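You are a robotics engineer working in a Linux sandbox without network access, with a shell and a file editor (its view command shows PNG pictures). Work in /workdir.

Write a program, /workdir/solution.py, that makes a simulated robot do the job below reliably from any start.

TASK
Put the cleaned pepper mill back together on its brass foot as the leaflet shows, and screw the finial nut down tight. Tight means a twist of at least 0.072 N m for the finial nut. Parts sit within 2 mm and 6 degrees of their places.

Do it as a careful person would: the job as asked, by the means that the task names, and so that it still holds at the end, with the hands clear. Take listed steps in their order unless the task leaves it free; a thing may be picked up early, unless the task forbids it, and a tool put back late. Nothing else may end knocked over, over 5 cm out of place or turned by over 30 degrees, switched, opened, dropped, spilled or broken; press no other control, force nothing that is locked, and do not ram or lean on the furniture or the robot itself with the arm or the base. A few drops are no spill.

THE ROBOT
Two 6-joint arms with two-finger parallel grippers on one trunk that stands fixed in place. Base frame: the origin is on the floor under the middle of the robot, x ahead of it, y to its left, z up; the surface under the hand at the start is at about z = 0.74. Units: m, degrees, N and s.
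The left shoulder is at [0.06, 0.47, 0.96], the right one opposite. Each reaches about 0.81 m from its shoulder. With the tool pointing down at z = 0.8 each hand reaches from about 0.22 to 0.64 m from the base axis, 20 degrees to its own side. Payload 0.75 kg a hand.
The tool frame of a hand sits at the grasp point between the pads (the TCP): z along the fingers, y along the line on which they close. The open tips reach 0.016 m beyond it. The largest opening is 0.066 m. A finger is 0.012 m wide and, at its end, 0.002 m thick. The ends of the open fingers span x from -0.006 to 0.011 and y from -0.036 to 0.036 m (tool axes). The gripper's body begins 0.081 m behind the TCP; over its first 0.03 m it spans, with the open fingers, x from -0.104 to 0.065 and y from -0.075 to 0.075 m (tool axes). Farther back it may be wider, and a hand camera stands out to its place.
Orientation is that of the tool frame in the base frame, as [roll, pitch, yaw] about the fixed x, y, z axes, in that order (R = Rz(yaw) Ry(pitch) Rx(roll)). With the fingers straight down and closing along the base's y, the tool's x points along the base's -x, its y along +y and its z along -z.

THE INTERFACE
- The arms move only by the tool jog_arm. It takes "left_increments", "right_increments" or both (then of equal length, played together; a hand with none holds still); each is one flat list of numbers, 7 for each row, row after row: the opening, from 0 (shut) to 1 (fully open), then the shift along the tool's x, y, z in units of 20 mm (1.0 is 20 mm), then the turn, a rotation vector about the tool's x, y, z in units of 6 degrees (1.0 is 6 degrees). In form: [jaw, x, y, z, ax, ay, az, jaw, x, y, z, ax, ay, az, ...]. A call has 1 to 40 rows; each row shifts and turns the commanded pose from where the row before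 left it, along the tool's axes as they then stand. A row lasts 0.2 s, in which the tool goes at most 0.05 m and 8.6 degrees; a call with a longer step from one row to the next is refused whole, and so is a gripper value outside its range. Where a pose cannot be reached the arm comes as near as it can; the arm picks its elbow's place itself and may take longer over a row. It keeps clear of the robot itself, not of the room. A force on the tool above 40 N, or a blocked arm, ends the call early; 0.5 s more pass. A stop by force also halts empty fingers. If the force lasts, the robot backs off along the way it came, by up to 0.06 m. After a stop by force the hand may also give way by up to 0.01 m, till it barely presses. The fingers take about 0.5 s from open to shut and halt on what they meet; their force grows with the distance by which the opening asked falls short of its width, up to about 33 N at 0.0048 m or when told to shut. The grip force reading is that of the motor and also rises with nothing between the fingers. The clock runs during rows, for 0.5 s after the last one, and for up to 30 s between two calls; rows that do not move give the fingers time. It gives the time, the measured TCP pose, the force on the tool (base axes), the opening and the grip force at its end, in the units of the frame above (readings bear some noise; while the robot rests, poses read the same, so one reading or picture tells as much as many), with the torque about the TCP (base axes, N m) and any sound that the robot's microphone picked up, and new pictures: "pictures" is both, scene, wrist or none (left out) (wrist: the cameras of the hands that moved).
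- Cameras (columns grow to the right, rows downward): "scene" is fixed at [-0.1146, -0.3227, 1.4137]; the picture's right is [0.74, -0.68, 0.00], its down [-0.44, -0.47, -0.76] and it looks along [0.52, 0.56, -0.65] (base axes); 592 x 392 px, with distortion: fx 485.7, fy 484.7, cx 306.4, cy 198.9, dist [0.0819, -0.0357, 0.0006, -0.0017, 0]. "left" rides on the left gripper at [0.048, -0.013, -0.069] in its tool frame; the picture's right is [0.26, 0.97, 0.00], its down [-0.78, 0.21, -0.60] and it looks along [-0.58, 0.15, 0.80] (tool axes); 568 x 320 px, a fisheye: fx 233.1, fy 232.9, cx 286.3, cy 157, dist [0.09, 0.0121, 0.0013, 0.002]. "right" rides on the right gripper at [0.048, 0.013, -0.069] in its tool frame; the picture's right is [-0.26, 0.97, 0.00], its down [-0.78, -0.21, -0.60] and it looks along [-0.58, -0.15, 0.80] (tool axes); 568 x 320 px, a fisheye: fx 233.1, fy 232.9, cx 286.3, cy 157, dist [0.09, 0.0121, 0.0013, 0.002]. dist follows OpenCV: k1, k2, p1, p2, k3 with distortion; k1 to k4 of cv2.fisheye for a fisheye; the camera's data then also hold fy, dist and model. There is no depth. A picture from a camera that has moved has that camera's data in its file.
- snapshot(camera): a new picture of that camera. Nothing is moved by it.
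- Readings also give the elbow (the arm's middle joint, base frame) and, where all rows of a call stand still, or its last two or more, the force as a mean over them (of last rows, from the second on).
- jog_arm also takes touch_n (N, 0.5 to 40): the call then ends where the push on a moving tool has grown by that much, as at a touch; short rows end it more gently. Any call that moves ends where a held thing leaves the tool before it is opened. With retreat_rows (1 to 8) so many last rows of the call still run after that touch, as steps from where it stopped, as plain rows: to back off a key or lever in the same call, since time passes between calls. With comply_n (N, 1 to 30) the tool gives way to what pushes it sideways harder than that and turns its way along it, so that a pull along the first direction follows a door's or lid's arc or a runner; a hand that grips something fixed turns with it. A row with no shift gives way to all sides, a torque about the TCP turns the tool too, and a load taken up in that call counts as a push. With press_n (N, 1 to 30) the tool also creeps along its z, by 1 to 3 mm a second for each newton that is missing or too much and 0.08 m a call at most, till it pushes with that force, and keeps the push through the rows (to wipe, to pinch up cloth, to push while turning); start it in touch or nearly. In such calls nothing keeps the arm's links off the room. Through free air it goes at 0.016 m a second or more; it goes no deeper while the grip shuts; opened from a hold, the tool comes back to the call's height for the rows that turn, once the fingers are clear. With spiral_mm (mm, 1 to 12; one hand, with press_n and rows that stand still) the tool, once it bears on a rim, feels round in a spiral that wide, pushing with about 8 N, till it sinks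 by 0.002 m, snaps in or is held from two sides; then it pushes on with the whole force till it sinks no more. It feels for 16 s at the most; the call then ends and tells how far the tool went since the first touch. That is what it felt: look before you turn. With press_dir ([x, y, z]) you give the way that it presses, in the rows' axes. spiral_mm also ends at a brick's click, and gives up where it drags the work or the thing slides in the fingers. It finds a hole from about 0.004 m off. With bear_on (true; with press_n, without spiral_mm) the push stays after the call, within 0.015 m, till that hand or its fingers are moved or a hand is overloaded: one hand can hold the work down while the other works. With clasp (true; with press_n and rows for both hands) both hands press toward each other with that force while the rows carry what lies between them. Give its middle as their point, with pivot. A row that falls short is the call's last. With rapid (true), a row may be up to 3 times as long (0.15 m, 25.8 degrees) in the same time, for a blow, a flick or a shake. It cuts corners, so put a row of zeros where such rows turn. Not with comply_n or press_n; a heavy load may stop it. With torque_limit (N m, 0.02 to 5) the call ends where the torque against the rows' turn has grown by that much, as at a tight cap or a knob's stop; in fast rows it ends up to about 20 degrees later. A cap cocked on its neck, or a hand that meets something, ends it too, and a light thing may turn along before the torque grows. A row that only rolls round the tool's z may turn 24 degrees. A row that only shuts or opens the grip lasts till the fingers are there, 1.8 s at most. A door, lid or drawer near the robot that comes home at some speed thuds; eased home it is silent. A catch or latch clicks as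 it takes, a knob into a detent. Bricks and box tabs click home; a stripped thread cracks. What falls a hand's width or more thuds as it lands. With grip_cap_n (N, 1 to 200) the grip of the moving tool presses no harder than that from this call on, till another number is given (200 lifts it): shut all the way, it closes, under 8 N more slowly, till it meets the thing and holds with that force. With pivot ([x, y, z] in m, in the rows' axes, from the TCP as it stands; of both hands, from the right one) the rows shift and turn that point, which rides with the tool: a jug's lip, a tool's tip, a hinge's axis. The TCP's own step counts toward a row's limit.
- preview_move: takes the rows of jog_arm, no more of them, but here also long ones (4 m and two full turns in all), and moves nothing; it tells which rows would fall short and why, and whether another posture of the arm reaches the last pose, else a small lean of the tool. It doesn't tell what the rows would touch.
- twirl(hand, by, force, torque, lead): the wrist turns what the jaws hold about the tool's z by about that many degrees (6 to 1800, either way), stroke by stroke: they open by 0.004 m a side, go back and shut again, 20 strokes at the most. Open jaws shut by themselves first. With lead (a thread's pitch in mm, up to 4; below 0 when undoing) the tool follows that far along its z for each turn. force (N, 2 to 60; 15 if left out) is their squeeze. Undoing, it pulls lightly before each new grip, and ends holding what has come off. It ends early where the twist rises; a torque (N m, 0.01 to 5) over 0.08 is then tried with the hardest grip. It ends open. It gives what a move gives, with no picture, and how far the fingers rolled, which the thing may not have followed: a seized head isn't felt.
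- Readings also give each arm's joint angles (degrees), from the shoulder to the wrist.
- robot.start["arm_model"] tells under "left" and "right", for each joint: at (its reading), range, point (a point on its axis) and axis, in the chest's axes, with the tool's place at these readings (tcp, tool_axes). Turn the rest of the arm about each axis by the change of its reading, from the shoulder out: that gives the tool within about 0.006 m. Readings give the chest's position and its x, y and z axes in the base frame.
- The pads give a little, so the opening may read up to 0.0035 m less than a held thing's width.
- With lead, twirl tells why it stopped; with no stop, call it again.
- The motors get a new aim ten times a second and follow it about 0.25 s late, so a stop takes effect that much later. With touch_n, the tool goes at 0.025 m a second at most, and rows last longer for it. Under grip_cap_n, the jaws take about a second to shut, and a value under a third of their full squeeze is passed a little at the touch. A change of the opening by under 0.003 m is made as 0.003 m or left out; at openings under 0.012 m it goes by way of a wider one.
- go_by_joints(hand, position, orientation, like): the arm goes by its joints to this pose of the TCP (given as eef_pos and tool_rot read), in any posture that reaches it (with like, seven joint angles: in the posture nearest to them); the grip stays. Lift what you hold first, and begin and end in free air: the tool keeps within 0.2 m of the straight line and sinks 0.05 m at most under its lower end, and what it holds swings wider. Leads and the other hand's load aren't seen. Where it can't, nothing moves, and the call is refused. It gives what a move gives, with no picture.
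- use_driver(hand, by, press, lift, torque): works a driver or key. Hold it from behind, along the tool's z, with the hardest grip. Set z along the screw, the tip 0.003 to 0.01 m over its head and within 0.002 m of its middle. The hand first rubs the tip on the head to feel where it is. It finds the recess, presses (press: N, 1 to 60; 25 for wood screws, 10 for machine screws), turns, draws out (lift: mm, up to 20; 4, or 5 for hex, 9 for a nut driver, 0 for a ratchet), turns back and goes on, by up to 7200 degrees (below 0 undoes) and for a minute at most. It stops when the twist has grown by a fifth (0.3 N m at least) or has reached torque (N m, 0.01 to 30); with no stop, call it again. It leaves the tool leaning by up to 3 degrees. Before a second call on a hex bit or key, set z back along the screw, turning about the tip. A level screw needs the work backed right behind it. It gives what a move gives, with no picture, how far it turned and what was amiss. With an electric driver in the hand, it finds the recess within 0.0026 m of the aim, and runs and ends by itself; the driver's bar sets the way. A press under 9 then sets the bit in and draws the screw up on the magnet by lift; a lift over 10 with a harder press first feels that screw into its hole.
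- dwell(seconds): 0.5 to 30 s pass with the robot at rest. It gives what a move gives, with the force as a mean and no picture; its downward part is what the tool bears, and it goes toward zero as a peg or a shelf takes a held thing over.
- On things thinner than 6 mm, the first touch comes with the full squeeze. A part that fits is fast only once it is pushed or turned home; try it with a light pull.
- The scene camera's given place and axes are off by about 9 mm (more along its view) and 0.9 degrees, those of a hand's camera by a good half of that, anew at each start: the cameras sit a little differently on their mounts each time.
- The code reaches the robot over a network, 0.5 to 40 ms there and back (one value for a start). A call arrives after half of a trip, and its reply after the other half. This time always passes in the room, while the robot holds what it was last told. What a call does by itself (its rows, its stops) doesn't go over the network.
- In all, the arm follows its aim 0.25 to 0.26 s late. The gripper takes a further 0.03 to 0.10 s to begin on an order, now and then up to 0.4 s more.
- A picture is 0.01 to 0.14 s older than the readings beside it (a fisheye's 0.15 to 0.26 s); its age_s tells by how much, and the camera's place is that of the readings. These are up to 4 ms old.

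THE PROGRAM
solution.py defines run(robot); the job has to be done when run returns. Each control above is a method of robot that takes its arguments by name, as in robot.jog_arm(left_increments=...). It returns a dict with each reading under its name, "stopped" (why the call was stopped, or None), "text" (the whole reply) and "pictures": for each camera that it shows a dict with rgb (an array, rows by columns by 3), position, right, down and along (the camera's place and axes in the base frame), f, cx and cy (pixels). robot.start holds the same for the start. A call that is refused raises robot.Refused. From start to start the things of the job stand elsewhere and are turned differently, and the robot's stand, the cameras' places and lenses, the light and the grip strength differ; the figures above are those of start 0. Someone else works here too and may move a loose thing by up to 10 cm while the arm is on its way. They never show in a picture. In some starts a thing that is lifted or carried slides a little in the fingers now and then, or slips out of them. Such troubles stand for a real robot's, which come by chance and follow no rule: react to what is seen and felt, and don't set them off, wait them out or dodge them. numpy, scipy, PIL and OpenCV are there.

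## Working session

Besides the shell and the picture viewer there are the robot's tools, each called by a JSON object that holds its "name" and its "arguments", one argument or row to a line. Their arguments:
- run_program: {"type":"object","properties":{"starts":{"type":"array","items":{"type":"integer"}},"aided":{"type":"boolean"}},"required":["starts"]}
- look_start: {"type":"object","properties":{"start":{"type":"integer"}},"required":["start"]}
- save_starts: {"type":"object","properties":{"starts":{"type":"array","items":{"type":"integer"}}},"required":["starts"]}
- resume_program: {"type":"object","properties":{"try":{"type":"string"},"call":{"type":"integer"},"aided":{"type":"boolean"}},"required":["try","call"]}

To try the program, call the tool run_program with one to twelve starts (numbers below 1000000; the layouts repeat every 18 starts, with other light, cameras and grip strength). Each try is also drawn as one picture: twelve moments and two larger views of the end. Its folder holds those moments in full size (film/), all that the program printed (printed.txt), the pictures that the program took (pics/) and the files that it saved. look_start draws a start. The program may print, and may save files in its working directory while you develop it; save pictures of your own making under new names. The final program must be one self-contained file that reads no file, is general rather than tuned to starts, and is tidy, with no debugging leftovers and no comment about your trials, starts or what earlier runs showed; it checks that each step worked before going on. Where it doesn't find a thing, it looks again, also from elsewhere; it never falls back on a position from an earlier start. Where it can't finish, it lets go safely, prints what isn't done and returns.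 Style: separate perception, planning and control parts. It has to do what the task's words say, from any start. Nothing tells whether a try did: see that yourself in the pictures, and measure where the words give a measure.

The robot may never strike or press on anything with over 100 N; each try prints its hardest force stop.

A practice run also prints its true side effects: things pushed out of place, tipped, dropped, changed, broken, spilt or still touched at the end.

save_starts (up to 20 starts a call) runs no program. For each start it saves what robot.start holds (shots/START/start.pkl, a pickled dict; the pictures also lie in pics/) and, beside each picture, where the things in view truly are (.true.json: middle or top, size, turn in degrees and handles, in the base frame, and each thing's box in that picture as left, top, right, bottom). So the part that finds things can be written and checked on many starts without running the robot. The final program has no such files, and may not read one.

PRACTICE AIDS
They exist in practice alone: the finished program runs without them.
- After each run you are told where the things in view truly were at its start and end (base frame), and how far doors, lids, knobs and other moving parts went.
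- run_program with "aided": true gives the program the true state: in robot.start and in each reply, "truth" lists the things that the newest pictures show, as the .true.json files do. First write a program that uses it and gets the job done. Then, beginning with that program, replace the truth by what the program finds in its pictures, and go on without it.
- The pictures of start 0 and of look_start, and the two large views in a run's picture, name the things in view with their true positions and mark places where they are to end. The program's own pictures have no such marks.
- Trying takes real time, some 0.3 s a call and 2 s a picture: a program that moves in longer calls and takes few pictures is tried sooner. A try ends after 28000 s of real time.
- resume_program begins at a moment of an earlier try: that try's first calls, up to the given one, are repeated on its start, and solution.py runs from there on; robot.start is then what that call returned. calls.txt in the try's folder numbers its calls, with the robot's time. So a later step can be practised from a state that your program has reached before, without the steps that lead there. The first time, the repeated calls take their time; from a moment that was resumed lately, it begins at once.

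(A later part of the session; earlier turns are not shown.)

```bash
cd /workdir; cat src/g_planning.py src/i_handling.py
```

```text
from f_scene import *
# =====================================================================
# Planning: how to stand at a part, which way to go, where to build
# =====================================================================

TRAVEL_HEIGHT = 0.96
LOWEST_ON_SHAFT = 0.802         # with the tool any lower, the shaft would meet the gripper's body
TRUNK = 0.178                   # x of the robot's front, which overhangs the table
TRUNK_LEVELS = 0.772, 0.804, 0.836
PAD_MIDDLE = 4 * MM             # tool x
PLAY = 18 * MM                  # by which the fingers open wider than a part
TILTS = (0, 10, -10, 20, -20, 30, -30, 40)      # degrees by which a hand may lean to reach a part
SLANT = 55 * DEG                # its lean when it reaches in under the trunk
PARKING = {"left": np.array([0.33, 0.50, 1.04]), "right": np.array([0.33, -0.47, 1.04])}

# Boxes round the gripper's rail, motor, wrist and camera: low and high corners in tool axes (mm).
GRIPPER_BOXES = np.array([[(-24, -80, -105), (24, 80, -76)], [(-118, -24, -142), (-60, 24, -92)],
                          [(-60, -28, -200), (28, 28, -100)], [(24, -28, -100), (65, 28, -55)]]) * MM
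BODY_CORNERS = np.array([(65, 0, -69), (-118, 0, -92)]) * MM        # that come nearest to the table as it leans


@dataclass
class Stance:
    """How a hand stands to take a part or to let it go."""

    hand: str
    point: np.ndarray
    axes: np.ndarray
    spot: np.ndarray        # middle of the part's underside, in tool axes
    gap: float              # of the open fingers
    room: float = 0.0       # least distance between the gripper and other things
    merit: float = 0.0


def opening(width, play=PLAY):
    return min(FULL_GAP, max(width, 0.014) + play)


@functools.lru_cache
def gripper_boxes(gap):
    boxes = list(GRIPPER_BOXES)
    for front, back in itertools.pairwise(np.array([16, 8, -2, -14, -28, -44, -76]) * MM):
        taper = min(1, (FINGER_END - back) / 0.06)
        low = (-2 * MM - 0.026 * taper, gap / 2, back)
        high = (0.01 + 0.018 * taper, gap / 2 + 3 * MM + 0.027 * taper, front)
        boxes += [(low, high), np.sort(np.array([low, high]) * [1, -1, 1], axis=0)]
    return np.array(boxes)


def room(obstacles, boxes, poses):
    """Least distance, up to 0.05 m, between points and boxes that ride on the tool through the poses."""
    least = 0.05
    for point, axes in poses:
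        local = (obstacles - point) @ axes
        local = local[((local > boxes[:, 0].min(0) - least) & (local < boxes[:, 1].max(0) + least)).all(1), None]
        least = np.maximum(boxes[:, 0] - local, local - boxes[:, 1]).max(2).min(initial=least)
    return least


def headroom(point, axes):
    """How far the gripper's body is above the table."""
    return point[2] + (BODY_CORNERS @ axes[2]).min() - TABLE


def retreat(point, axes):
    """The direction in which a tool leaves a pose: up, or back along its fingers if they point in under the trunk."""
    x, _, z = point + axes[:, 2] * FINGER_END
    return -axes[:, 2] if x < TRUNK + 0.02 and z < TRUNK_LEVELS[-1] and axes[0, 2] < -0.5 else UP


def upright_tilt(fallen, axes):
    """The tilt at which a tool holds a part upright that it has taken, with these axes, as it lay."""
    x, _, z = axes.T @ fallen.axes[:, 2]
    return wrap(math.atan2(-x, -z), math.pi if fallen.part.two_sided else 2 * math.pi)


class Planner:
    def __init__(self, scene, models):
        self.scene, self.models = scene, models
        self.failures = []      # stances that have been tried and not carried through

    # ----- obstacles and reach

    def obstacles(self, without=None, mill=None, built=None, trunk=TRUNK):
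        """Points on all that a gripper must keep clear of; the mill may be thought of elsewhere or further built."""
        scene = self.scene
        front, middle = scene.leaflet
        z, y = grid(np.arange(0, scene.LEAFLET_HEIGHT + 0.01, 0.01),
                    np.linspace(-0.5, 0.5, 43) * (scene.LEAFLET_WIDTH + 0.02)).T
        points = [np.c_[front + scene.LEAFLET_LEAN * z, middle + y, TABLE + z],
                  grid([trunk], np.arange(-0.5, 0.6, 0.012), TRUNK_LEVELS),
                  grid(trunk - np.array([0.03, 0.06, 0.09]), np.arange(-0.5, 0.6, 0.03), TRUNK_LEVELS[-1:])]
        points += [cylinder(at_height(SHOULDER[hand], 0.83), 0.055, 0.17) for hand in HANDS]
        for part, mark in scene.marks.items():
            if part is not without and part not in PARTS[1:built or 0]:
                points += scene.solids(part, mill if part is FOOT and mill is not None else mark.place, built=built)
        return np.concatenate(points)

    def above(self, hand, point, axes):
        """Where the tool gets to the travelling height: straight above the point or, at a stretch, further in."""
        model = self.models[hand]
        bearing, distance = model.polar(point)
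        for inward in np.arange(0, 0.2, 0.01):
            top = model.from_polar(bearing, distance - inward, max(point[2], TRAVEL_HEIGHT))
            if model.joints(top, axes, 2 * DEG) is not None:
                return top
        return None

    def way_up(self, hand, point, axes, clear=0.05):
        """Corners of the way back by `clear` and on to the travelling height; None if it is out of reach."""
        corners = [point, point + retreat(point, axes) * clear]
        if any(self.models[hand].joints(corner, axes, 3 * DEG) is None for corner in corners):
            return None
        top = self.above(hand, corners[1], axes)
        return None if top is None else corners + [top]

    def way_out(self, hand, point, axes):
        """Corners of a way up from wherever the tool has stopped."""
        if retreat(point, axes) is not UP:
            corners = point + [0.02, 0, 0] + np.outer([0, 0.04], retreat(point, axes))
            return [*corners, *self.way_out(hand, corners[1], axes)]
        for clear in (TABLE + SHAFT_TOP + 0.07 - point[2], 0.05, 0.02, 0):
            corner = point + UP * max(clear, 0)
            top = self.above(hand, corner, axes)
            if top is not None and (clear == 0 or self.models[hand].joints(corner, axes) is not None):
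                return [corner, top]
        raise Trouble("the %s arm finds no way up" % hand)

    def builds(self, hand, place):
        """Whether a hand can put parts on a mill at this place."""
        model = self.models[hand]
        axes = tool_axes(model.polar(place)[0])
        return model.polar(place)[1] > 0.28 and model.joints(at_height(place, TRAVEL_HEIGHT), axes, 5 * DEG) is not None

    def builders(self):
        return [hand for hand in HANDS if FOOT in self.scene.marks and self.builds(hand, self.scene.place(FOOT))]

    # ----- stances

    def stance(self, hand, place, choices, obstacles):
        """The best of some (axes, spot, gap) for standing at a place; None if none is in reach."""
        model, best = self.models[hand], None
        bearing, distance = model.polar(place)
        apart = np.hypot(*(obstacles - place)[:, :2].T)
        for axes, spot, gap in choices:
            way, (yaw, tilt) = self.way_up(hand, place - axes @ spot, axes), yaw_and_tilt(axes)
            if way is None or abs(wrap(yaw - bearing)) > 167 * DEG:
                continue
            points = [*np.linspace(way[0], way[1], 3), *np.linspace(way[1], way[2], 5)[1:]]
            near = obstacles[apart < 0.22 + 0.1 * abs(tilt)]
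            free = room(near, gripper_boxes(gap), [(point, axes) for point in points])
            if abs(tilt) > 31 * DEG:
                forearm = model.forearm(model.joints(way[0], axes))
                free = min(free, headroom(way[0], axes), cdist(forearm, obstacles).min() - 0.04,
                           forearm[0, 0] - TRUNK - 0.04)
            failed = sum(norm(s.point - way[0]) < 0.02 and norm(s.axes - axes) < 0.4 for s in self.failures)
            merit = (min(free, 0.008) + 0.3 * min(free, 0.02) - 1.2 * MM * abs(wrap(yaw - bearing)) - 0.008 * abs(tilt)
                     - 0.03 * max(0, distance - 0.5) - 0.004 * failed)
            if best is None or merit > best.merit:
                best = Stance(hand, way[0], axes, spot, gap, free, merit)
        return best

    def yaws(self, hand, place):
        return self.models[hand].polar(place)[0] + np.arange(-165, 166, 15) * DEG

    @staticmethod
    def pinched(body, across, tilt):
        """Where a body's underside is to be, in tool axes, for the fingers' ends to hold it at this tool x and tilt."""
        past = 5 * MM * max(0, tilt / DEG - 30) / 20        # or it would spring out of the fingers' corners
        return [across, 0, FINGER_END] - tool_axes(0, tilt).T @ [past, 0, body.lowest_grip + MM * abs(math.sin(tilt))]

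    def grasp(self, part, place, hands, tilts=(0,), obstacles=None, play=PLAY):
        """The best stance for taking a part from a place; None if there is no safe one."""
        obstacles = self.obstacles(without=part) if obstacles is None else obstacles
        body, stances = self.scene.body(part), []
        for hand, tilt in itertools.product(hands, np.array(tilts) * DEG):
            across = 1 * MM if part is NUT and not tilt else PAD_MIDDLE + 6 * MM * math.sin(tilt)
            spot = self.pinched(body, across, tilt)
            spans = [(axes, body.span(axes[:, 1])) for axes in (tool_axes(yaw, tilt) for yaw in self.yaws(hand, place))]
            choices = [(axes, spot, opening(span, play)) for axes, span in spans if span < FULL_GAP - 6 * MM]
            stances.append(self.stance(hand, place, choices, obstacles))
        return max((s for s in stances if s and s.room > play / 6), key=lambda s: s.merit, default=None)

    def slanted_grasp(self, part, obstacles):
        """A stance that reaches in under the trunk for a part, or None.

        The robot keeps the fingers off its front, and lets them in deepest when it reads them as square to it.
        """
        place, body, stances = self.scene.place(part), self.scene.body(part), []
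        square, spot = tool_axes(math.pi, SLANT), self.pinched(body, 9 * MM, SLANT)
        for hand, model in self.models.items():
            q = model.joints(place - square @ spot, square)
            if q is not None and place[0] < TRUNK + 0.02 and body.span(square[:, 1]) < FULL_GAP - 6 * MM:
                axes = tool_axes(math.pi - forward(hand, q)[1][:, 1] @ [1, 0, -0.5], SLANT)
                stances.append(self.stance(hand, place, [(axes, spot, opening(body.span(axes[:, 1])))], obstacles))
        return max((s for s in stances if s and s.room > 3 * MM), key=lambda s: s.merit, default=None)

    def any_grasp(self, part, **supposed):
        """A stance that gets a part out of an awkward place, or None; the mill may be supposed other than it is."""
        place, obstacles = self.scene.place(part), self.obstacles(part, **supposed)
        return (self.slanted_grasp(part, self.obstacles(part, trunk=TRUNK - 0.025, **supposed))
                or self.grasp(part, place, HANDS, TILTS, obstacles)
                or self.grasp(part, place, HANDS, TILTS, obstacles, PLAY / 2))

    def hindrance(self, part):
        """The loose part that is most in the way of taking a part or, if their going wouldn't help, the foot."""
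        scene, wanted = self.scene, self.any_grasp(part, built=len(PARTS))
        solids = {other: scene.solids(other, scene.place(other))[0] for other in scene.marks.keys() - {part, FOOT}}
        if wanted and solids:
            boxes, poses = gripper_boxes(wanted.gap), [(wanted.point, wanted.axes)]
            return min(solids, key=lambda other: room(solids[other], boxes, poses))
        if mill_shape(scene.built).height < FOOT.grip[2] and self.any_grasp(part, built=len(PARTS), mill=UP * 2):
            return FOOT
        raise Trouble("no hand can get at the %s" % part.name)

    def fallen_grasp(self, fallen):
        """A stance for taking a fallen part across its waist, leaning so that it can then be turned up; or None."""
        place, obstacles, stances = self.scene.place(fallen.part), self.obstacles(without=fallen.part), []
        for hand, tilt in itertools.product(HANDS, np.array([-45, -35, -25, -12, 0, 12, 25, 35, 45]) * DEG):
            below = fallen.grip[2] - 1.5 * MM - 5 * MM * abs(math.sin(tilt))
            depth = np.clip(below / math.cos(tilt), 2 * MM, 10 * MM)
            for yaw in self.yaws(hand, place)[::2] if fallen.inverted else fallen.heading + np.array([0, math.pi]):
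                axes = tool_axes(yaw, tilt)
                spot = np.array([PAD_MIDDLE, 0, FINGER_END - depth]) - axes.T @ fallen.grip
                stance = self.stance(hand, place, [(axes, spot, opening(fallen.width))], obstacles)
                if stance and stance.room > 3 * MM:
                    stance.merit -= 0.05 * abs(upright_tilt(fallen, axes) - 10 * DEG)
                    stances.append(stance)
        return max(stances, key=lambda stance: stance.merit, default=None)

    def righting(self, fallen, held):
        """A stance that lets a fallen part go as near to upright as the hand can turn it, and as low as it can."""
        part, upright, waist = fallen.part, upright_tilt(fallen, held.axes), held.spot + held.axes.T @ fallen.grip
        options = []
        for tilt in {np.clip(upright, -limit, limit) for limit in np.arange(30, 91, 5) * DEG}:
            axes, level = tool_axes(0, tilt), Fallen(part, abs(upright - tilt), 0).grip[2]
            drop = max(0, 0.012 - headroom(UP * (TABLE + level) - axes @ waist, axes))
            options.append((abs(upright - tilt) / DEG + 0.5 * drop / MM, tilt, waist - axes.T @ UP * (level + drop)))
        obstacles = self.obstacles(without=part)
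        for _, tilt, spot in sorted(options, key=lambda option: option[0]):
            for place in self.roomy_places(part, [held.hand], held.point, 0.1)[:25]:
                choices = [(tool_axes(yaw, tilt), spot, held.gap) for yaw in self.yaws(held.hand, place)]
                stance = self.stance(held.hand, place, choices, obstacles)
                if stance and stance.room > 0.01:
                    return stance
        raise Trouble("there is no room to stand the %s up" % part.name)

    def setting(self, part, place, held):
        """The best stance for setting a part down as it is held; None if there is no safe one."""
        tilt = yaw_and_tilt(held.axes)[1]
        drop = max(0, 9 * MM - headroom(place - held.axes @ held.spot, held.axes))
        spot = held.spot - held.axes.T @ UP * drop
        choices = [(tool_axes(yaw, tilt), spot, held.gap) for yaw in self.yaws(held.hand, place)]
        best = self.stance(held.hand, place, choices, self.obstacles(without=part))
        return best if best and best.room > 5 * MM else None

    def threading(self, hand, part, spot, turns=range(-105, 106, 15)):
        """The tool's pose for a look at the mill past a held part, turned to leave room for putting the part on."""
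        place, boxes = self.scene.place(FOOT), gripper_boxes(opening(part.width))
        obstacles, bearing = self.obstacles(without=FOOT), self.models[hand].polar(place)[0]
< truncated lines 261-370 >
...place is out of the %s arm's reach" % hand)
        ends = []
        for top, (yaw, tilt) in zip(tops, map(yaw_and_tilt, (start_axes, axes))):
            bearing, distance = model.polar(top)
            ends.append(np.array([bearing, distance, top[2], wrap(yaw - bearing), tilt]))
        obstacles, ways = self.obstacles(), []
        for tilted, limit in [(1, 1.0), (1, 0.45), (1, 0.35), (0, 0.42)]:
            corners = [ends[0], *[np.minimum(end, [9, limit, 9, 9, 9]) * [1, 1, 1, 1, tilted] for end in ends], ends[1]]
            steps = np.concatenate([np.linspace(a, b, 10) for a, b in itertools.pairwise(corners)])
            poses = [(model.from_polar(*step[:3]), tool_axes(step[0] + step[3], step[4])) for step in steps]
            path = [model.joints(*pose) for pose in poses]
            if all(q is not None for q in path) and np.abs(np.diff(path, axis=0)).max() < 90 * DEG:
                ways.append((min(0.02, room(obstacles, boxes, poses)), tilted, limit, poses))
        if not ways:
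            raise Trouble("no way is open to the %s arm" % hand)
        return max(ways)[-1] + [(goal, axes)]
from h_arm import *
# =====================================================================
# Control: looking, taking and setting down
# =====================================================================

# Poses (x, y, z, yaw and tilt in degrees) from which the hands' cameras cover the table.
VIEWS = {"left": [(0.36, 0.38, 0.95, 45, -10), (0.44, 0.36, 0.96, 30, -5), (0.44, 0.22, 0.95, 45, -10),
                  (0.44, 0.12, 0.95, -45, 10), (0.37, 0.05, 0.95, 45, -10), (0.28, 0.05, 0.94, 0, -10),
                  (0.26, 0.22, 0.97, 0, -10), (0.36, 0.28, 0.93, -85, -10)],
         "right": [(0.38, -0.14, 0.95, -60, -10), (0.44, -0.12, 0.96, -30, -10), (0.26, -0.04, 0.95, 0, -10),
                   (0.38, -0.05, 0.95, 20, 15), (0.44, -0.14, 0.97, 45, -10), (0.36, -0.14, 0.93, 85, -10)]}


class Handling:
    """Works with one arm at a time, while the other one is parked."""

    GRIP_FORCE = 22

    def __init__(self, robot):
        self.arms = {hand: Arm(robot, hand) for hand in HANDS}
        models = {hand: arm.model for hand, arm in self.arms.items()}
        self.scene = Scene(models)
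        self.planner = Planner(self.scene, models)
        self.arm = None         # the arm at work
        self.hold = None        # the stance in which it has taken scene.held
        self.site = None        # where the foot is being carried

    # ----- moving about

    def use(self, hand):
        if self.arm is not self.arms[hand]:
            self.park()
            self.arm = self.arms[hand]
        return self.arm

    def park(self):
        if self.arm:
            self.go(PARKING[self.arm.hand], DOWN)
            self.arm = None

    def go(self, point, axes):
        load = self.scene.held and np.array([self.load().min(0), self.load().max(0)])
        *way, goal = self.planner.route(self.arm.hand, *self.arm.pose, point, axes, load)
        self.arm.move(way)
        self.arm.sync()
        self.check_hold()
        self.arm.move([goal], rest=2)
        self.check_hold()

    def load(self):
        """Points round the held part, in tool axes."""
        shape = self.scene.shape(self.scene.held)
        return self.hold.spot + cylinder(-UP * 2 * MM, shape.radius + 2 * MM, shape.height + 3 * MM) @ self.hold.axes

    def still_held(self):
        return self.arm.gap > self.scene.body(self.scene.held).thinnest * 0.6

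    def check_hold(self):
        if self.scene.held and not self.still_held():
            raise Trouble("the %s has left the fingers" % self.scene.held.name)

    def recover(self):
        """After a trouble, get the hand up into free air and see how things stand."""
        arm = self.arm
        if not arm:
            return
        arm.relax()
        if self.scene.held and not self.still_held():
            self.scene.lose(self.scene.held)
            self.scene.held = None
        if not self.scene.held:
            arm.open(max(arm.gap, 0.02) + 0.012)
        point, axes = arm.pose
        arm.move([(corner, axes) for corner in self.planner.way_out(arm.hand, point, axes)], step=0.01)
        arm.sync()
        self.look()

    # ----- looking

    def survey(self):
        """Look the whole table over, which also calibrates the arms and their cameras."""
        for arm in self.arms.values():
            arm.sync()
            arm.line(PARKING[arm.hand], DOWN, step=0.04)
        pictures = []
        for hand, arm in self.arms.items():
            for *point, yaw, tilt in VIEWS[hand]:
                arm.line(np.array(point), tool_axes(yaw * DEG, tilt * DEG), step=0.04, rest=2)
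                pictures.append(arm.picture())
            fingers = [pictures[-1]]
            for gap in (0.046, 0.03, 0.017):
                arm.open(gap)
                fingers.append(arm.picture())
            arm.model.mount_at = arm.model.mount_at + find_mount(fingers)[0]
            arm.model.set_errors(arm.model.errors)
            arm.jaw = 1.0
            arm.move([(at_height(arm.pose[0], 0.97), arm.pose[1]), (PARKING[hand], DOWN)], step=0.04)
        for picture in pictures:
            picture.settle()
        self.scene.first_sight(pictures)
        for part in PARTS:
            self.search(part)

    def look(self):
        picture = self.arm.picture()
        if self.scene.held:
            picture = picture.without([picture.from_tool(self.load())])
        self.scene.observe(picture)
        return picture

    def search(self, part):
        """Look the mat over, outward from the hand, if a part's place isn't known; tells whether it is known then."""
        scene = self.scene
        if part not in scene.marks:
            scene.lose(part)
            height = TRAVEL_HEIGHT - TABLE if scene.held or FOOT not in scene.marks else 0.11
            for place in self.planner.lookouts(self.arm.pose[0] if self.arm else PARKING["left"]):
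                hands = [self.arm.hand] if scene.held else HANDS
                if self.view(hands, place, 0.02, height, 1) and part in scene.marks:
                    break
        return part in scene.marks

    def view(self, hands, place, aside, height, count):
        """Pictures of a place from up to `count` sides, by the hand that gets most of them."""
        views = {hand: self.planner.views(hand, place, aside, height)[:count] for hand in hands}
        hand = max(hands, key=lambda hand: (len(views[hand]), self.arms[hand] is self.arm))
        pictures = []
        for point, axes in views[hand]:
            self.use(hand).jaw = 0.0 if self.scene.held else 1.0
            self.go(point, axes)
            pictures.append(self.look())
        return pictures

    def find(self, part):
        if not self.search(part):
            raise Trouble("the %s is not to be seen" % part.name)

    def examine(self, part):
        """Look closely at how a part lies that may have fallen."""
        height = FINGER_END + 0.03 + (SHAFT_TOP if part is FOOT else max(2 * part.radius, part.height))
        for aside, higher in (0.045, 0), (0.07, 0), (0.09, 0.05), (0.07, 0.08):
            pictures = self.view(HANDS, self.scene.place(part), aside, height + higher, 3)
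            if pictures:
                return self.scene.judge(pictures, part)
        raise Trouble("no hand gets near the %s" % part.name)

    def sight(self, part, expected):
        """Where a part stands that should be close below the hand."""
        fit = self.scene.verify(self.look(), part)
        if fit.absent or norm(fit.place - expected) > 8 * MM:
            raise Trouble("the %s is not where it was" % part.name)
        return fit.place

    # ----- taking and setting down

    def take(self, part, stance):
        arm, axes, body = self.use(stance.hand), stance.axes, self.scene.body(part)
        arm.jaw = stance.gap / FULL_GAP
        self.planner.failures.append(stance)
        back = retreat(stance.point, axes)
        self.go(stance.point + back * 0.05, axes)
        place = self.sight(part, stance.point + axes @ stance.spot)
        arm.line(place + back * (0.014 if back is UP else 0.03) - axes @ stance.spot, axes, step=0.012, rest=2)
        place = self.sight(part, place)
        self.scene.doubt(part)
        (self.close_on if back is UP else self.reach_in)(body, place, stance.spot)
        self.planner.failures.pop()
        self.scene.unsure.discard(part)
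        del self.scene.marks[part]
        self.lift(part, place, stance, 0.05)

    def close_on(self, body, place, spot, force=GRIP_FORCE):
        """From a little above, bring the open fingers round a part and grip it."""
        self.get_down(body, place, spot)
        self.pinch(body, force)

    def reach_in(self, body, place, spot):
        """Swing the slanted fingers as far round a part under the trunk as the robot allows, and grip it."""
        arm = self.arm
        bearing, distance = arm.model.polar(place)
        swing = math.copysign(0.02 / distance, bearing)
        start = arm.model.from_polar(bearing - swing, distance, TABLE + max(0, 5 * MM - body.lowest_grip))
        axes = rot_z(-swing) @ arm.pose[1]
        arm.line(start + UP * 6 * MM - axes @ spot, axes, step=0.005)
        self.get_down(body, start, spot)
        print("# down", (arm.place_of(spot) - start) / MM)
        arm.push(0)
        print("# eased", (arm.place_of(spot) - start) / MM)
        rest = arm.model.polar(place)[0] - arm.model.polar(arm.place_of(spot))[0]
        arm.follow(np.linspace(arm.q, arm.q - rest * WAIST, 21)[1:], guarded=True)
        print("# swung", (arm.place_of(spot) - place) / MM)
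        if abs(arm.aim[0] - arm.q[0]) > 1.3 * DEG:
            raise Trouble("the fingers drag on their way to the %s" % body.name)
        self.pinch(body, self.GRIP_FORCE)

    def get_down(self, body, place, spot):
        arm = self.arm
        target, end = place + body.grip, spot + arm.pose[1].T @ body.grip
        arm.trim(target, end, 1.2 * MM, 2)
        lack = arm.sink(target + UP * 3 * MM, end) + 3 * MM
        for _ in range(4):
            if 1.2 * MM < lack < 8 * MM:
                lack = arm.sink(target, end, steady=True)
        if lack > 3 * MM:
            raise Trouble("the fingers don't get down round the %s" % body.name)
        if lack < -2 * MM:
            arm.relax()
        arm.trim(target, end, 0.8 * MM)

    def pinch(self, body, force):
        self.arm.grip(force)
        if abs(self.arm.gap - body.width) > 3 * MM if body in PARTS else self.arm.gap < 0.7 * body.thinnest:
            raise Trouble("the fingers have missed the %s" % body.name)

    def lift(self, part, place, stance, height):
        """See how a gripped part sits in the fingers and lift it."""
        arm, body = self.arm, self.scene.body(part)
        point, axes = arm.pose
        spot = axes.T @ (locate(arm.picture(), self.scene.shape(part), place, 3 * MM).place - point)
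        self.scene.held, self.hold = part, replace(stance, point=point, spot=spot)
        out = np.array([max(0, TRUNK + 6 * MM + body.radius - place[0]), 0, 0])
        rise = max(5 * MM, min(out[0] / 2, TRUNK_LEVELS[0] - TABLE - body.height))
        arm.move([(point + out + UP * rise, axes), (point + out + UP * height, axes)], step=0.01)
        self.check_hold()

    def set_down(self, stance):
        arm, part = self.arm, self.scene.held
        body = self.scene.body(part)
        self.planner.failures.append(stance)
        self.go(stance.point + UP * 0.05, stance.axes)
        arm.line(stance.point + UP * 0.01, stance.axes, step=0.012)
        arm.sink(at_height(arm.place_of(stance.spot), TABLE - 3 * MM), stance.spot)
        self.check_hold()
        self.planner.failures.pop()
        self.scene.renew(part, arm.place_of(stance.spot))
        if body is not part:
            self.scene.doubt(part)
        self.let_go(stance.gap)
        arm.line(arm.pose[0] + UP * 0.05, step=0.012, rest=2)
        self.look()

    def let_go(self, gap):
        self.scene.held = None
        self.arm.relax()
        self.arm.open(gap)

    def set_aside(self, clear_of=None):
        if self.scene.held:
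            self.set_down(self.planner.handover(self.scene.held, self.hold, clear_of))

    def place_foot(self, clear_of=None):
        """Have the foot stand where there is room to build and the hands reach it."""
        self.stand_up(FOOT)
        if not self.scene.held:
            move = self.planner.foot_move(clear_of)
            if not move:
                return
            stance, self.site = move
            self.take(FOOT, stance)
        self.set_down(self.planner.setting(FOOT, self.site, self.hold) or self.hold)
        self.sight(FOOT, self.scene.place(FOOT))

    def get_at(self, part):
        """A stance for taking a part from an awkward place; what is in the way is set aside."""
        for _ in range(5):
            stance = self.planner.any_grasp(part)
            if stance:
                return stance
            other = self.planner.hindrance(part)
            if other is FOOT:
                self.place_foot(clear_of=part)
            elif stance := self.planner.any_grasp(other):
                self.take(other, stance)
                self.set_aside(clear_of=part)
            else:
                break
        raise Trouble("other parts hem the %s in" % part.name)

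    def stand_up(self, part):
        """See to it that a part stands upright at a known place, unless it is held upright."""
        scene, planner = self.scene, self.planner
        if scene.held is not part:
            self.set_aside()
        for _ in range(6):
            if not scene.held:
                self.find(part)
                if part in scene.unsure:
                    self.examine(part)
            if part not in scene.fallen:
                return
            fallen = scene.fallen[part]
            if not scene.held:
                self.take(part, planner.fallen_grasp(fallen) or self.get_at(part))
            across = abs(self.hold.axes[:, 1] @ fallen.axes[:, 2]) < 0.05
            self.set_down(planner.righting(fallen, self.hold) if across else planner.handover(part, self.hold))
        raise Trouble("the %s doesn't stay upright" % part.name)

    def fetch(self, part):
        """Get a part, upright, into a hand that can put it on the mill."""
        scene, planner = self.scene, self.planner
        for _ in range(4):
            self.stand_up(part)
            if not scene.held:
                self.take(part, planner.grasp(part, scene.place(part), planner.builders()) or self.get_at(part))
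            upright = scene.stands(part) and abs(yaw_and_tilt(self.hold.axes)[1]) < 5 * DEG
            if upright and self.hold.hand in planner.builders():
                return
            self.set_down(planner.handover(part, self.hold))
        raise Trouble("no building hand gets the %s" % part.name)
```

```bash
cd /workdir; cat src/j_job.py src/h_arm.py; cat dev/m9.py; cat dev/build.py
```

```text
from i_handling import *
# =====================================================================
# Control: the job
# =====================================================================

def rocking(angle, count):
    """Twists that swing to and fro by an angle."""
    return angle * np.sin(np.arange(count) * math.pi / 4)


class Job(Handling):
    TRIES = 8
    HARDEST_GRIP = 60
    STROKE, STROKES = 160, 18       # the wrist rolls so many degrees to each side, so many times at most
    # Shake (mm) and roll (degrees) with which a square hole is searched for the shaft's square.
    TWISTS = [(1.0, 25), (1.0, 50), (1.2, 0), (1.2, -25), (1.2, -50), (1.8, -25), (1.8, 0), (1.8, 25), (1.8, 50)]
    PULL = 45                       # degrees by which the wrist rolls with one grip once the nut is on its seat
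    TIP_DRAG = 0.09                 # N m, what the fingertips take up as they rub on the head
    # The nut's underside in tool axes: near the wrist's axis for running it down, on the pads' middle for the pulls.
    RUNNING_SPOT, PULLING_SPOT = np.array([(0.7, 0, 0), (4.5, 0, 0)]) * MM + UP * FINGER_END + NUT.grip
    SEATED = 3.5 * MM               # a part that is seen to lie higher than this doesn't sit

    def __init__(self, robot):
        super().__init__(robot)
        self.threaded = None        # the last part that a hand has felt go over the shaft
        self.turns = 0.0            # of the nut
        self.snug = False           # the nut has met its seat
        self.felt = []              # for each pull since then, whether the wrist has felt the full twist

    @property
    def tight(self):
        """The full twist has been felt twice; as the pads and the mat yield under it, four more pulls have followed."""
        return sum(self.felt) >= 2 and any(self.felt[:-4])

    def run(self):
        try:
            self.insist(self.survey)
            self.insist(self.place_foot)
            for part in PARTS[1:]:
                self.insist(self.fit, part)
            self.insist(self.tighten)
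            self.insist(self.park)
            print("The mill is together and its nut is tight.")
        except Trouble as trouble:
            self.give_up(trouble)

    def insist(self, step, *arguments):
        """Do a step, beginning it anew from free air after each trouble."""
        for attempt in range(self.TRIES):
            try:
                if attempt:
                    self.recover()
                return step(*arguments)
            except Trouble as trouble:
                if attempt == self.TRIES - 1:
                    raise
                print("Trying again, since %s." % trouble)

    def give_up(self, trouble):
        for step in (self.recover, self.set_aside, self.park):
            with contextlib.suppress(Trouble):
                self.insist(step)
        undone = ["fit the " + part.name for part in PARTS[self.scene.built:]] + ["tighten the nut"] * (not self.tight)
        print("Giving up, since %s. Not done: %s." % (trouble, ", ".join(undone) or "clear the hands away"))

    # ----- building

    def fit(self, part):
        """Put the next part on the mill and see that it sits."""
        scene = self.scene
        if scene.held is not FOOT:
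            self.find(FOOT)
        if scene.held is FOOT or not scene.held and not (scene.stands(FOOT) and self.planner.builders()):
            self.place_foot()
        if scene.held or self.threaded is not part and self.search(part):
            self.fetch(part)
            self.lower(part, self.align(part))
            scene.held, self.threaded = None, part
            if part is NUT:
                self.turns, self.snug, self.felt = 0.0, False, []
                self.stroke()
            self.let_go(opening(part.width))
            scene.renew(FOOT)
            self.arm.line(at_height(self.arm.pose[0], 0.92), rest=2)
        highest = (NUT_RESTS if part is NUT else part.seat) + self.SEATED
        height = self.inspect(part, highest)
        if height > highest:
            self.take_off(part, height)
            raise Trouble("the %s has stuck %.0f mm above its seat" % (part.name, (height - part.seat) / MM))
        scene.built += 1

    def align(self, part):
        """Bring the held part over the shaft's tip; gives where it now sits in the tool's axes."""
        arm, scene = self.arm, self.scene
        turns = [self.STROKE] if part is NUT else range(-105, 106, 15)
        point, axes = self.planner.threading(arm.hand, part, self.hold.spot, turns)
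        self.go(point, axes)
        self.sight(FOOT, scene.place(FOOT))
        shaft = scene.place(FOOT)
        arm.line(shaft + UP * (SHAFT_TOP + 0.018) - axes @ self.hold.spot, axes, rest=2)
        self.check_hold()
        fit = locate_held(arm.picture(), part.shape, arm.place_of(self.hold.spot))
        spot = self.hold.spot = arm.pose[1].T @ (fit.place - arm.pose[0])
        arm.trim(shaft, spot, 1.5 * MM, 1)
        arm.sink(shaft + UP * (SHAFT_TOP + 7 * MM), spot)
        arm.trim(shaft, spot, 0.6 * MM)
        return spot

    def lower(self, part, spot):
        """Take the held part as far down the shaft as the hand can go."""
        arm, shaft = self.arm, self.scene.place(FOOT)
        rest = NUT_RESTS if part is NUT else part.seat
        lowest, roll = max(rest, LOWEST_ON_SHAFT - TABLE - spot[2]), arm.q[5]

        def height():
            return arm.place_of(spot)[2] - TABLE

        while height() > lowest + 2.5 * MM:
            goal = max(height() - (9 * MM if height() > 0.1 else 14 * MM), lowest - (5 * MM if lowest == rest else 0))
            arm.sink(shaft + UP * goal, spot)
            before = height()
            if before > max(goal + 4.5 * MM, lowest + 2.5 * MM) and not self.work_past(part, spot, roll):
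                if before > SHAFT_SQUARE - (14 if part.keyed else 8) * MM:
                    self.scene.doubt(part)
                    raise Trouble("the %s doesn't go over the shaft" % part.name)
                break
        self.check_hold()
        if lowest == rest:
            arm.sink(shaft + UP * (height() - 6 * MM), spot)
            arm.wiggle(shaft, spot, 1.2 * MM, rocking(3 * DEG, 9))

    def work_past(self, part, spot, roll):
        """Shake the held part and twist it to each side of a roll of the wrist till it drops; tells whether it did."""
        arm, shaft = self.arm, self.scene.place(FOOT)
        at_square = part.keyed and -14 * MM < arm.place_of(spot)[2] - TABLE - SHAFT_SQUARE < 6 * MM
        if at_square:
            arm.grip(self.HARDEST_GRIP)
        for radius, twist in self.TWISTS if at_square else [(1.2, 0), (2.0, 0), (2.8, 0)]:
            before = arm.place_of(spot)[2]
            twists = np.linspace(0, roll + twist * DEG - arm.q[5], 14) if at_square else rocking(4 * DEG, 13)
            arm.wiggle(shaft, spot, radius * MM, twists)
            if arm.place_of(spot)[2] < before - 2.5 * MM:
                return True
        return False

    def inspect(self, part, highest):
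        """The height at which a part lies on the shaft; looks from further sides while that seems over `highest`."""
        scene, arm, heights = self.scene, self.use_builder(), []
        arm.jaw = 1.0
        for point, axes in self.planner.views(arm.hand, scene.place(FOOT), 0.1, 0.17)[:3]:
            self.go(point, axes)
            fit = locate_on_shaft(self.look(), scene.place(FOOT), part)
            print("# rise", part.name, "%.1f %.2f" % ((fit.place[2] - TABLE - part.seat) / MM, fit.strength))
            if not fit.absent if self.threaded is part else fit.good and fit.place[2] > TABLE + part.seat - 4.5 * MM:
                heights.append(fit.place[2] - TABLE)
            if min(heights, default=math.inf) <= highest:
                break
        if part in scene.marks or not heights:
            self.threaded = None
            raise Trouble("the %s is not to be seen on the shaft" % part.name)
        return min(heights)

    def take_off(self, part, height):
        """Take a part that has stuck at this height off the shaft again."""
        arm, place = self.arm, self.scene.place(FOOT) + UP * height
        spot = np.array([PAD_MIDDLE, 0, FINGER_END + part.grip[2]])
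        point, axes = self.planner.threading(arm.hand, part, spot)
        if place[2] + spot[2] < LOWEST_ON_SHAFT:
            return
        arm.jaw = opening(part.width) / FULL_GAP
        self.go(point, axes)
        levels = TABLE + SHAFT_TOP + 0.02, place[2] + 0.014
        arm.move([(at_height(place, z) - axes @ spot, axes) for z in levels], step=0.012, rest=2)
        self.close_on(part, place, spot)
        self.threaded = None
        self.lift(part, place, Stance(arm.hand, point, axes, spot, opening(part.width)), SHAFT_TOP + 0.02 - height)

    def use_builder(self):
        hands = self.planner.builders() or [min(HANDS, key=lambda hand: norm(SHOULDER[hand] - self.scene.place(FOOT)))]
        return self.arm if self.arm and self.arm.hand in hands else self.use(hands[0])

    # ----- the nut

    def tighten(self):
        """Turn the nut stroke by stroke till the wrist feels that it is tight."""
        scene = self.scene
        self.find(FOOT)
        arm = self.use_builder()
        point, axes = self.planner.threading(arm.hand, NUT, self.RUNNING_SPOT, [self.STROKE])
        arm.jaw = opening(NUT.width) / FULL_GAP
        self.go(point, axes)
        place = self.sight(FOOT, scene.place(FOOT))
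        for _ in range(self.STROKES):
            if self.tight:
                break
            spot = self.PULLING_SPOT if self.snug else self.RUNNING_SPOT
            place = at_height(place, TABLE + max(NUT.seat, NUT_RESTS - PITCH * self.turns))
            arm.line(place + UP * 8 * MM - axes @ spot, axes, rest=2)
            fit = locate(arm.picture(), NUT.shape, place, 6 * MM)
            if fit.absent:
                raise Trouble("the %s is not on the shaft" % NUT.name)
            self.close_on(NUT, fit.place, spot, self.HARDEST_GRIP)
            if self.snug:
                self.draw_tight(spot)
            else:
                self.stroke()
            place = (fit.place + arm.place_of(spot)) / 2       # the mill follows the hand only in part
            scene.renew(FOOT, place)
            self.let_go(opening(NUT.width))
            if not self.tight:
                arm.roll(self.STROKE * DEG)
                arm.sync()
        if not self.tight:
            raise Trouble("the %s doesn't get tight" % NUT.name)
        arm.line(at_height(arm.pose[0], 0.92), rest=2)
        if self.inspect(NUT, NUT.seat + self.SEATED) > NUT.seat + self.SEATED:
            raise Trouble("the %s has bound above its seat" % NUT.name)

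    def stroke(self):
        """Run the held nut down through the wrist's range, or till it meets its seat."""
        arm, start = self.arm, self.arm.q[5]
        arm.push(4)
        stopped = arm.roll(max(-self.STROKE * DEG, start - (NUT_TURNS - self.turns) * 2 * math.pi), torque_limit=0.05)
        self.turns += (start - arm.q[5]) / (2 * math.pi)
        self.snug = self.turns > NUT_TURNS - (0.75 if stopped else 0.05)
        print("# turns %.2f" % self.turns, stopped, arm.place_of([0, 0, FINGER_END]) * 1e3)

    def draw_tight(self, spot):
        """Turn the held nut on against its seat, and note whether the wrist feels the twist that is asked for.

        The mill stands free and takes a twist only as far as a push gives it friction on the mat. Such a push would
        slide the fingers down the nut, so their tips are set on the head first.
        """
        arm = self.arm
        arm.relax()
        arm.open(NUT.width + 5 * MM)
        arm.sink(at_height(arm.place_of(spot), TABLE + NUT.seat - NUT.grip[2] - 4 * MM), spot)
        arm.push(3)
        arm.grip(self.HARDEST_GRIP)
        end = arm.aim[5] - self.PULL * DEG

        def twist(limit):
            arm.push(14)
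            return arm.roll(end, 2 * DEG, spot, torque_limit=limit + self.TIP_DRAG)

        self.felt.append(twist(TIGHT))
        print("# pull", self.felt, (arm.q[5] - end) / DEG, arm.gap * 1e3)
        if self.felt[-1]:
            twist(4 * TIGHT)


def run(robot):
    Job(robot).run()
from g_planning import *
# =====================================================================
# Control: one arm
# =====================================================================

WAIST, ROLL = np.eye(6)[[0, 5]]


class Arm:
    """Moves one arm in the calibrated frame, leading its soft joints by their sag and friction."""

    STIFFNESS = 220.0       # of shoulder and elbow, N m per radian

    def __init__(self, robot, hand):
        self.robot, self.hand = robot, hand
        self.read(robot.start)
        camera, (point, axes) = robot.start["pictures"][hand], forward(hand, self.q)
        self.model = ArmModel(hand, axes.T @ (camera["position"] - point),
                              axes.T @ np.column_stack([camera[name] for name in ("right", "down", "along")]))
        self.jaw = 1.0
        self.aim = self.q + self.lag(self.q)[0]
        self.ways = np.zeros(6)     # the direction in which each joint last moved

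    # ----- readings

    def call(self, control, **arguments):
        try:
            return getattr(self.robot, control)(**arguments)
        except self.robot.Refused as refusal:
            raise Trouble("the robot has refused a call: %s" % refusal) from None

    def read(self, reply):
        self.reply = reply
        axes = Rotation.from_euler("xyz", reply[self.hand + "_tool_rot"], degrees=True).as_matrix()
        q = inverse(self.hand, np.array(reply[self.hand + "_eef_pos"]), axes)
        self.q = self.q if q is None else q
        self.gap = reply[self.hand + "_finger_gap"]

    @property
    def pose(self):
        return self.model.tool(self.q)

    def place_of(self, spot, q=None):
        point, axes = self.model.tool(self.q if q is None else q)
        return point + axes @ spot

    def picture(self):
        return Picture(self.call("snapshot", camera=self.hand)["pictures"][self.hand], self.model, self.q, self.gap)

    # ----- commands

    @staticmethod
    def lag(q):
        """By how much the command leads a resting joint: the middle and half the width of its dead band."""
        forearm = FOREARM * math.sin(q[1] + q[2]) + 0.08 * math.sin(q[1] + q[2] + q[4])
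        levers = np.array([0, 1.3 * (rot_y(q[1]) @ UPPER_ARM)[0] + forearm, forearm, 0, 0, 0])
        return -2.1 * DEG * levers, (np.array([0.26, 0.05, 0.13, 0.15, 0.15, 0.3]) + 1.35 * np.abs(levers)) * DEG

    def sync(self):
        """In free air, set the robot's command to the aim kept here, from which it slowly drifts."""
        point, axes = forward(self.hand, self.aim)
        angles = Rotation.from_matrix(axes).as_euler("xyz", degrees=True)
        self.read(self.call("go_by_joints", hand=self.hand, position=point.tolist(), orientation=angles.tolist(),
                            like=[float(angle) for angle in self.reply[self.hand + "_joint angles"]]))

    def rows(self, start, end):
        """Rows of jog_arm that take the command from one set of joint angles to another."""
        (point, axes), (next_point, next_axes) = forward(self.hand, start), forward(self.hand, end)
        shift, turn = axes.T @ (next_point - point) / 0.02, rotation_vector(axes.T @ next_axes) / (6 * DEG)
        if norm(shift) > 2.4 or norm(turn) > (3.9 if np.array_equal(start[:5], end[:5]) else 1.4):
            return self.rows(start, (start + end) / 2) + self.rows((start + end) / 2, end)
        return [[self.jaw, *shift, *turn]]

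    def increments(self, rows):
        return {self.hand + "_increments": [float(value) for row in rows for value in row]}

    def allows(self, aim):
        """Whether the robot, which keeps the arm off its own body, would let the command go on to these angles."""
        return "fall short" not in self.call("preview_move", **self.increments(self.rows(self.aim, aim)))["text"]

    def send(self, aims, rest=1, **options):
        """Run the command through these joint angles and rest for some rows; raises Trouble at a stop."""
        aims = [self.aim, *aims]
        rows = [row for pair in itertools.pairwise(aims) for row in self.rows(*pair)] + [[self.jaw] + [0] * 6] * rest
        self.aim = aims[-1]
        for first in range(0, len(rows), 40):
            self.read(self.call("jog_arm", **self.increments(rows[first:first + 40]), pictures="none", **options))
            if self.reply["stopped"] or "out of reach" in self.reply["text"]:
                self.aim, self.ways = self.q + self.lag(self.q)[0], np.zeros(6)
                raise Trouble("the %s arm stopped: %s" % (self.hand, self.reply["stopped"] or "out of reach"))

    def follow(self, path, rest=1, steady=False, guarded=False):
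        """Move the joints along a path; those that it leaves where they are keep their command.

        steady: a joint that goes on as it last went keeps the lead that it has now, which is finer in free air
        guarded: go only as far as the robot allows
        """
        sag, friction = self.lag(self.q)
        surplus = steady * np.clip(self.aim - self.q - sag - self.ways * friction, -0.5 * DEG, 0.5 * DEG)
        aims, aim, last = [], self.aim, self.q
        for q in path:
            sag, friction = self.lag(q)
            moves = np.abs(q - last) > 0.05 * DEG
            ways = np.where(moves, np.sign(q - last), self.ways)
            surplus, self.ways = surplus * (ways == self.ways), ways
            aim, last = np.where(moves, q + sag + ways * friction + surplus, aim), np.where(moves, q, last)
            aims.append(aim)
        self.send(list(itertools.takewhile(self.allows, aims)) if guarded else aims, rest)

    def relax(self):
        """Stop pushing."""
        self.ways = np.zeros(6)
        self.send([self.q + self.lag(self.q)[0]])

    def push(self, force):
        """Press straight down on what the tool rests on."""
        sag, friction = self.lag(self.q)
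        tool = forward(self.hand, self.q)[0]
        elbow = (rot_y(self.q[1]) @ UPPER_ARM)[0]
        reach = self.model.polar(tool)[1]
        levers = np.array([0, reach, reach - elbow, 0, 0, 0])
        lead = sag + np.array([0, 1, 1, 0, 0, 0]) * friction + levers * force / self.STIFFNESS
        self.send(np.linspace(self.aim, self.q + lead, 5)[1:])

    def roll(self, angle, step=14 * DEG, spot=None, **options):
        """Roll the wrist to this angle while the arm keeps its push; tells whether a torque limit has stopped it.

        spot: a spot of the tool, off its axis, that is to stay where it is
        """
        turn = angle - self.aim[5]
        self.ways[5] = np.sign(turn)
        path = np.linspace(self.q, self.q + turn * ROLL, math.ceil(abs(turn) / step) + 1)[1:]
        if spot is not None:
            path = [self.steered(q, self.place_of(spot), spot) for q in path]
        try:
            self.send([self.aim + (q - self.q) for q in path], **options)
        except Trouble:
            if "torque" not in str(self.reply["stopped"]):
                raise
            return True
        return False

    def grip(self, force):
        self.jaw = 0.0
        self.send([], rest=4, grip_cap_n=force)

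    def open(self, gap):
        self.jaw = min(1.0, gap / FULL_GAP)
        self.send([], rest=2)

    # ----- moves

    def joint_path(self, poses, step):
        """Joint angles along straight lines through the poses, in even steps."""
        poses = [self.pose, *poses]
        turns = [rotation_vector(a.T @ b) for (_, a), (_, b) in itertools.pairwise(poses)]
        lengths = [max(norm(b[0] - a[0]) / step, norm(turn) / (6.5 * DEG), 1e-9)
                   for a, b, turn in zip(poses, poses[1:], turns)]
        ends = np.cumsum(lengths)
        path = []
        for reached in np.linspace(0, ends[-1], math.ceil(ends[-1]) + 1)[1:]:
            leg = min(np.searchsorted(ends, reached), len(ends) - 1)
            share = 1 - (ends[leg] - reached) / lengths[leg]
            (point, axes), (next_point, _) = poses[leg:leg + 2]
            pose = point + (next_point - point) * share, axes @ rotation(turns[leg] * share)
            path.append(self.model.joints(*pose, margin=-DEG))
        if any(q is None for q in path):
            raise Trouble("a move leaves the %s arm's reach" % self.hand)
        return path

    def move(self, poses, step=0.03, rest=1):
        self.follow(self.joint_path(poses, step), rest)

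    def line(self, point, axes=None, step=0.015, rest=1):
        self.move([(point, self.pose[1] if axes is None else axes)], step, rest)

    def steered(self, q, target, spot):
        """Joint angles like q whose wrist brings a spot of the tool over the target and keeps the tool's heading."""
        place, axes = self.place_of(spot, q), self.model.tool(q)[1]
        slopes = []
        for nudge in 1e-4 * np.eye(6)[3:]:
            point, turned = self.model.tool(q + nudge)
            slopes.append([*(point + turned @ spot - place)[:2], rotation_vector(turned @ axes.T)[2]])
        return q + np.r_[0, 0, 0, np.linalg.solve(np.transpose(slopes) / 1e-4, [*(target - place)[:2], 0])]

    def trim(self, target, spot, tolerance, tries=4):
        """Bring a spot of the tool over the target by the wrist, whose steps are the finest."""
        for _ in range(tries):
            if norm((target - self.place_of(spot))[:2]) < tolerance:
                break
            self.follow([self.steered(self.q, target, spot)], steady=True)

    def sink(self, target, spot, steady=False):
        """Move a spot of the tool down to the target, steering by the wrist; gives the height that it lacks."""
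        point, axes = self.pose
        path = self.joint_path([(point + UP * (target - self.place_of(spot))[2], axes)], 4 * MM)
        self.follow([self.steered(q, target, spot) for q in path], steady=steady)
        return (self.place_of(spot) - target)[2]

    def wiggle(self, target, spot, radius, twists):
        """Shake a spot of the tool round the target and roll through the twists, while the arm keeps its push."""
        shakes = [radius * np.array([math.cos(2.4 * i), math.sin(2.4 * i), 0]) for i in range(len(twists) - 1)] + [0]
        self.follow([self.steered(self.q + ROLL * twist, target + shake, spot) for twist, shake in zip(twists, shakes)])
import sys;sys.path.insert(0,'/workdir/dev')
from k6 import *
import glob,time
G,job=get(glob.glob('/workdir/runs/061_start65/state_fit1_*')[0]);globals().update({k:v for k,v in G.items() if k!='__name__'})
sc,pl=job.scene,job.planner;cone=PARTS[int(sys.argv[1])]
def show(s): return '%s %s room %.1f gap %.0f %s'%(s.hand,np.degrees(yaw_and_tilt(s.axes)).round(),s.room*1e3,s.gap*1e3,retreat(s.point,s.axes).round(1))
for y in (0.28,0.217,0.12,0.03,-0.05,-0.15,-0.25):
  for x in (0.2,0.19,0.175,0.165,0.155):
    keep=dict(sc.marks);sc.renew(cone,np.array([x,y,TABLE]));t=time.time();print(x,y,end=' ')
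    try:
        for _ in range(5):
            s=pl.any_grasp(cone)
            if s: print(show(s),'->',pl.handover(cone,s).point[:2],end=' ');break
            o=pl.hindrance(cone)
            if o is FOOT: so,site=pl.foot_move(cone);sc.renew(FOOT,site)
            else:
                so=pl.any_grasp(o);del sc.marks[o];h=pl.handover(o,so,cone);sc.renew(o,h.point+h.axes@h.spot)
            print('[move',o.name,(sc.place(o)[:2]*1e3).round(),']',end=' ')
    except Trouble as e: print(e,end=' ')
    print('%.1fs'%(time.time()-t));sc.marks=keep
import glob,re,sys
parts=[re.sub(r'\Afrom \w+ import \*\n','',open(f).read()).strip('\n') for f in sorted(glob.glob('/workdir/src/*.py'))]
open('/workdir/v/built.py','w').write('\n\n\n'.join(parts)+'\n')
if 'final' in sys.argv: open('/workdir/solution.py','w').write(re.sub(r'(?m)^ *print\("# .*\n','',open('/workdir/v/built.py').read()))
else: open('/workdir/solution.py','w').write("import sys;sys.path.insert(0,'/workdir/dev')\nimport wrap\ndef run(robot): wrap.go('/workdir/v/built.py',robot)\n")
```

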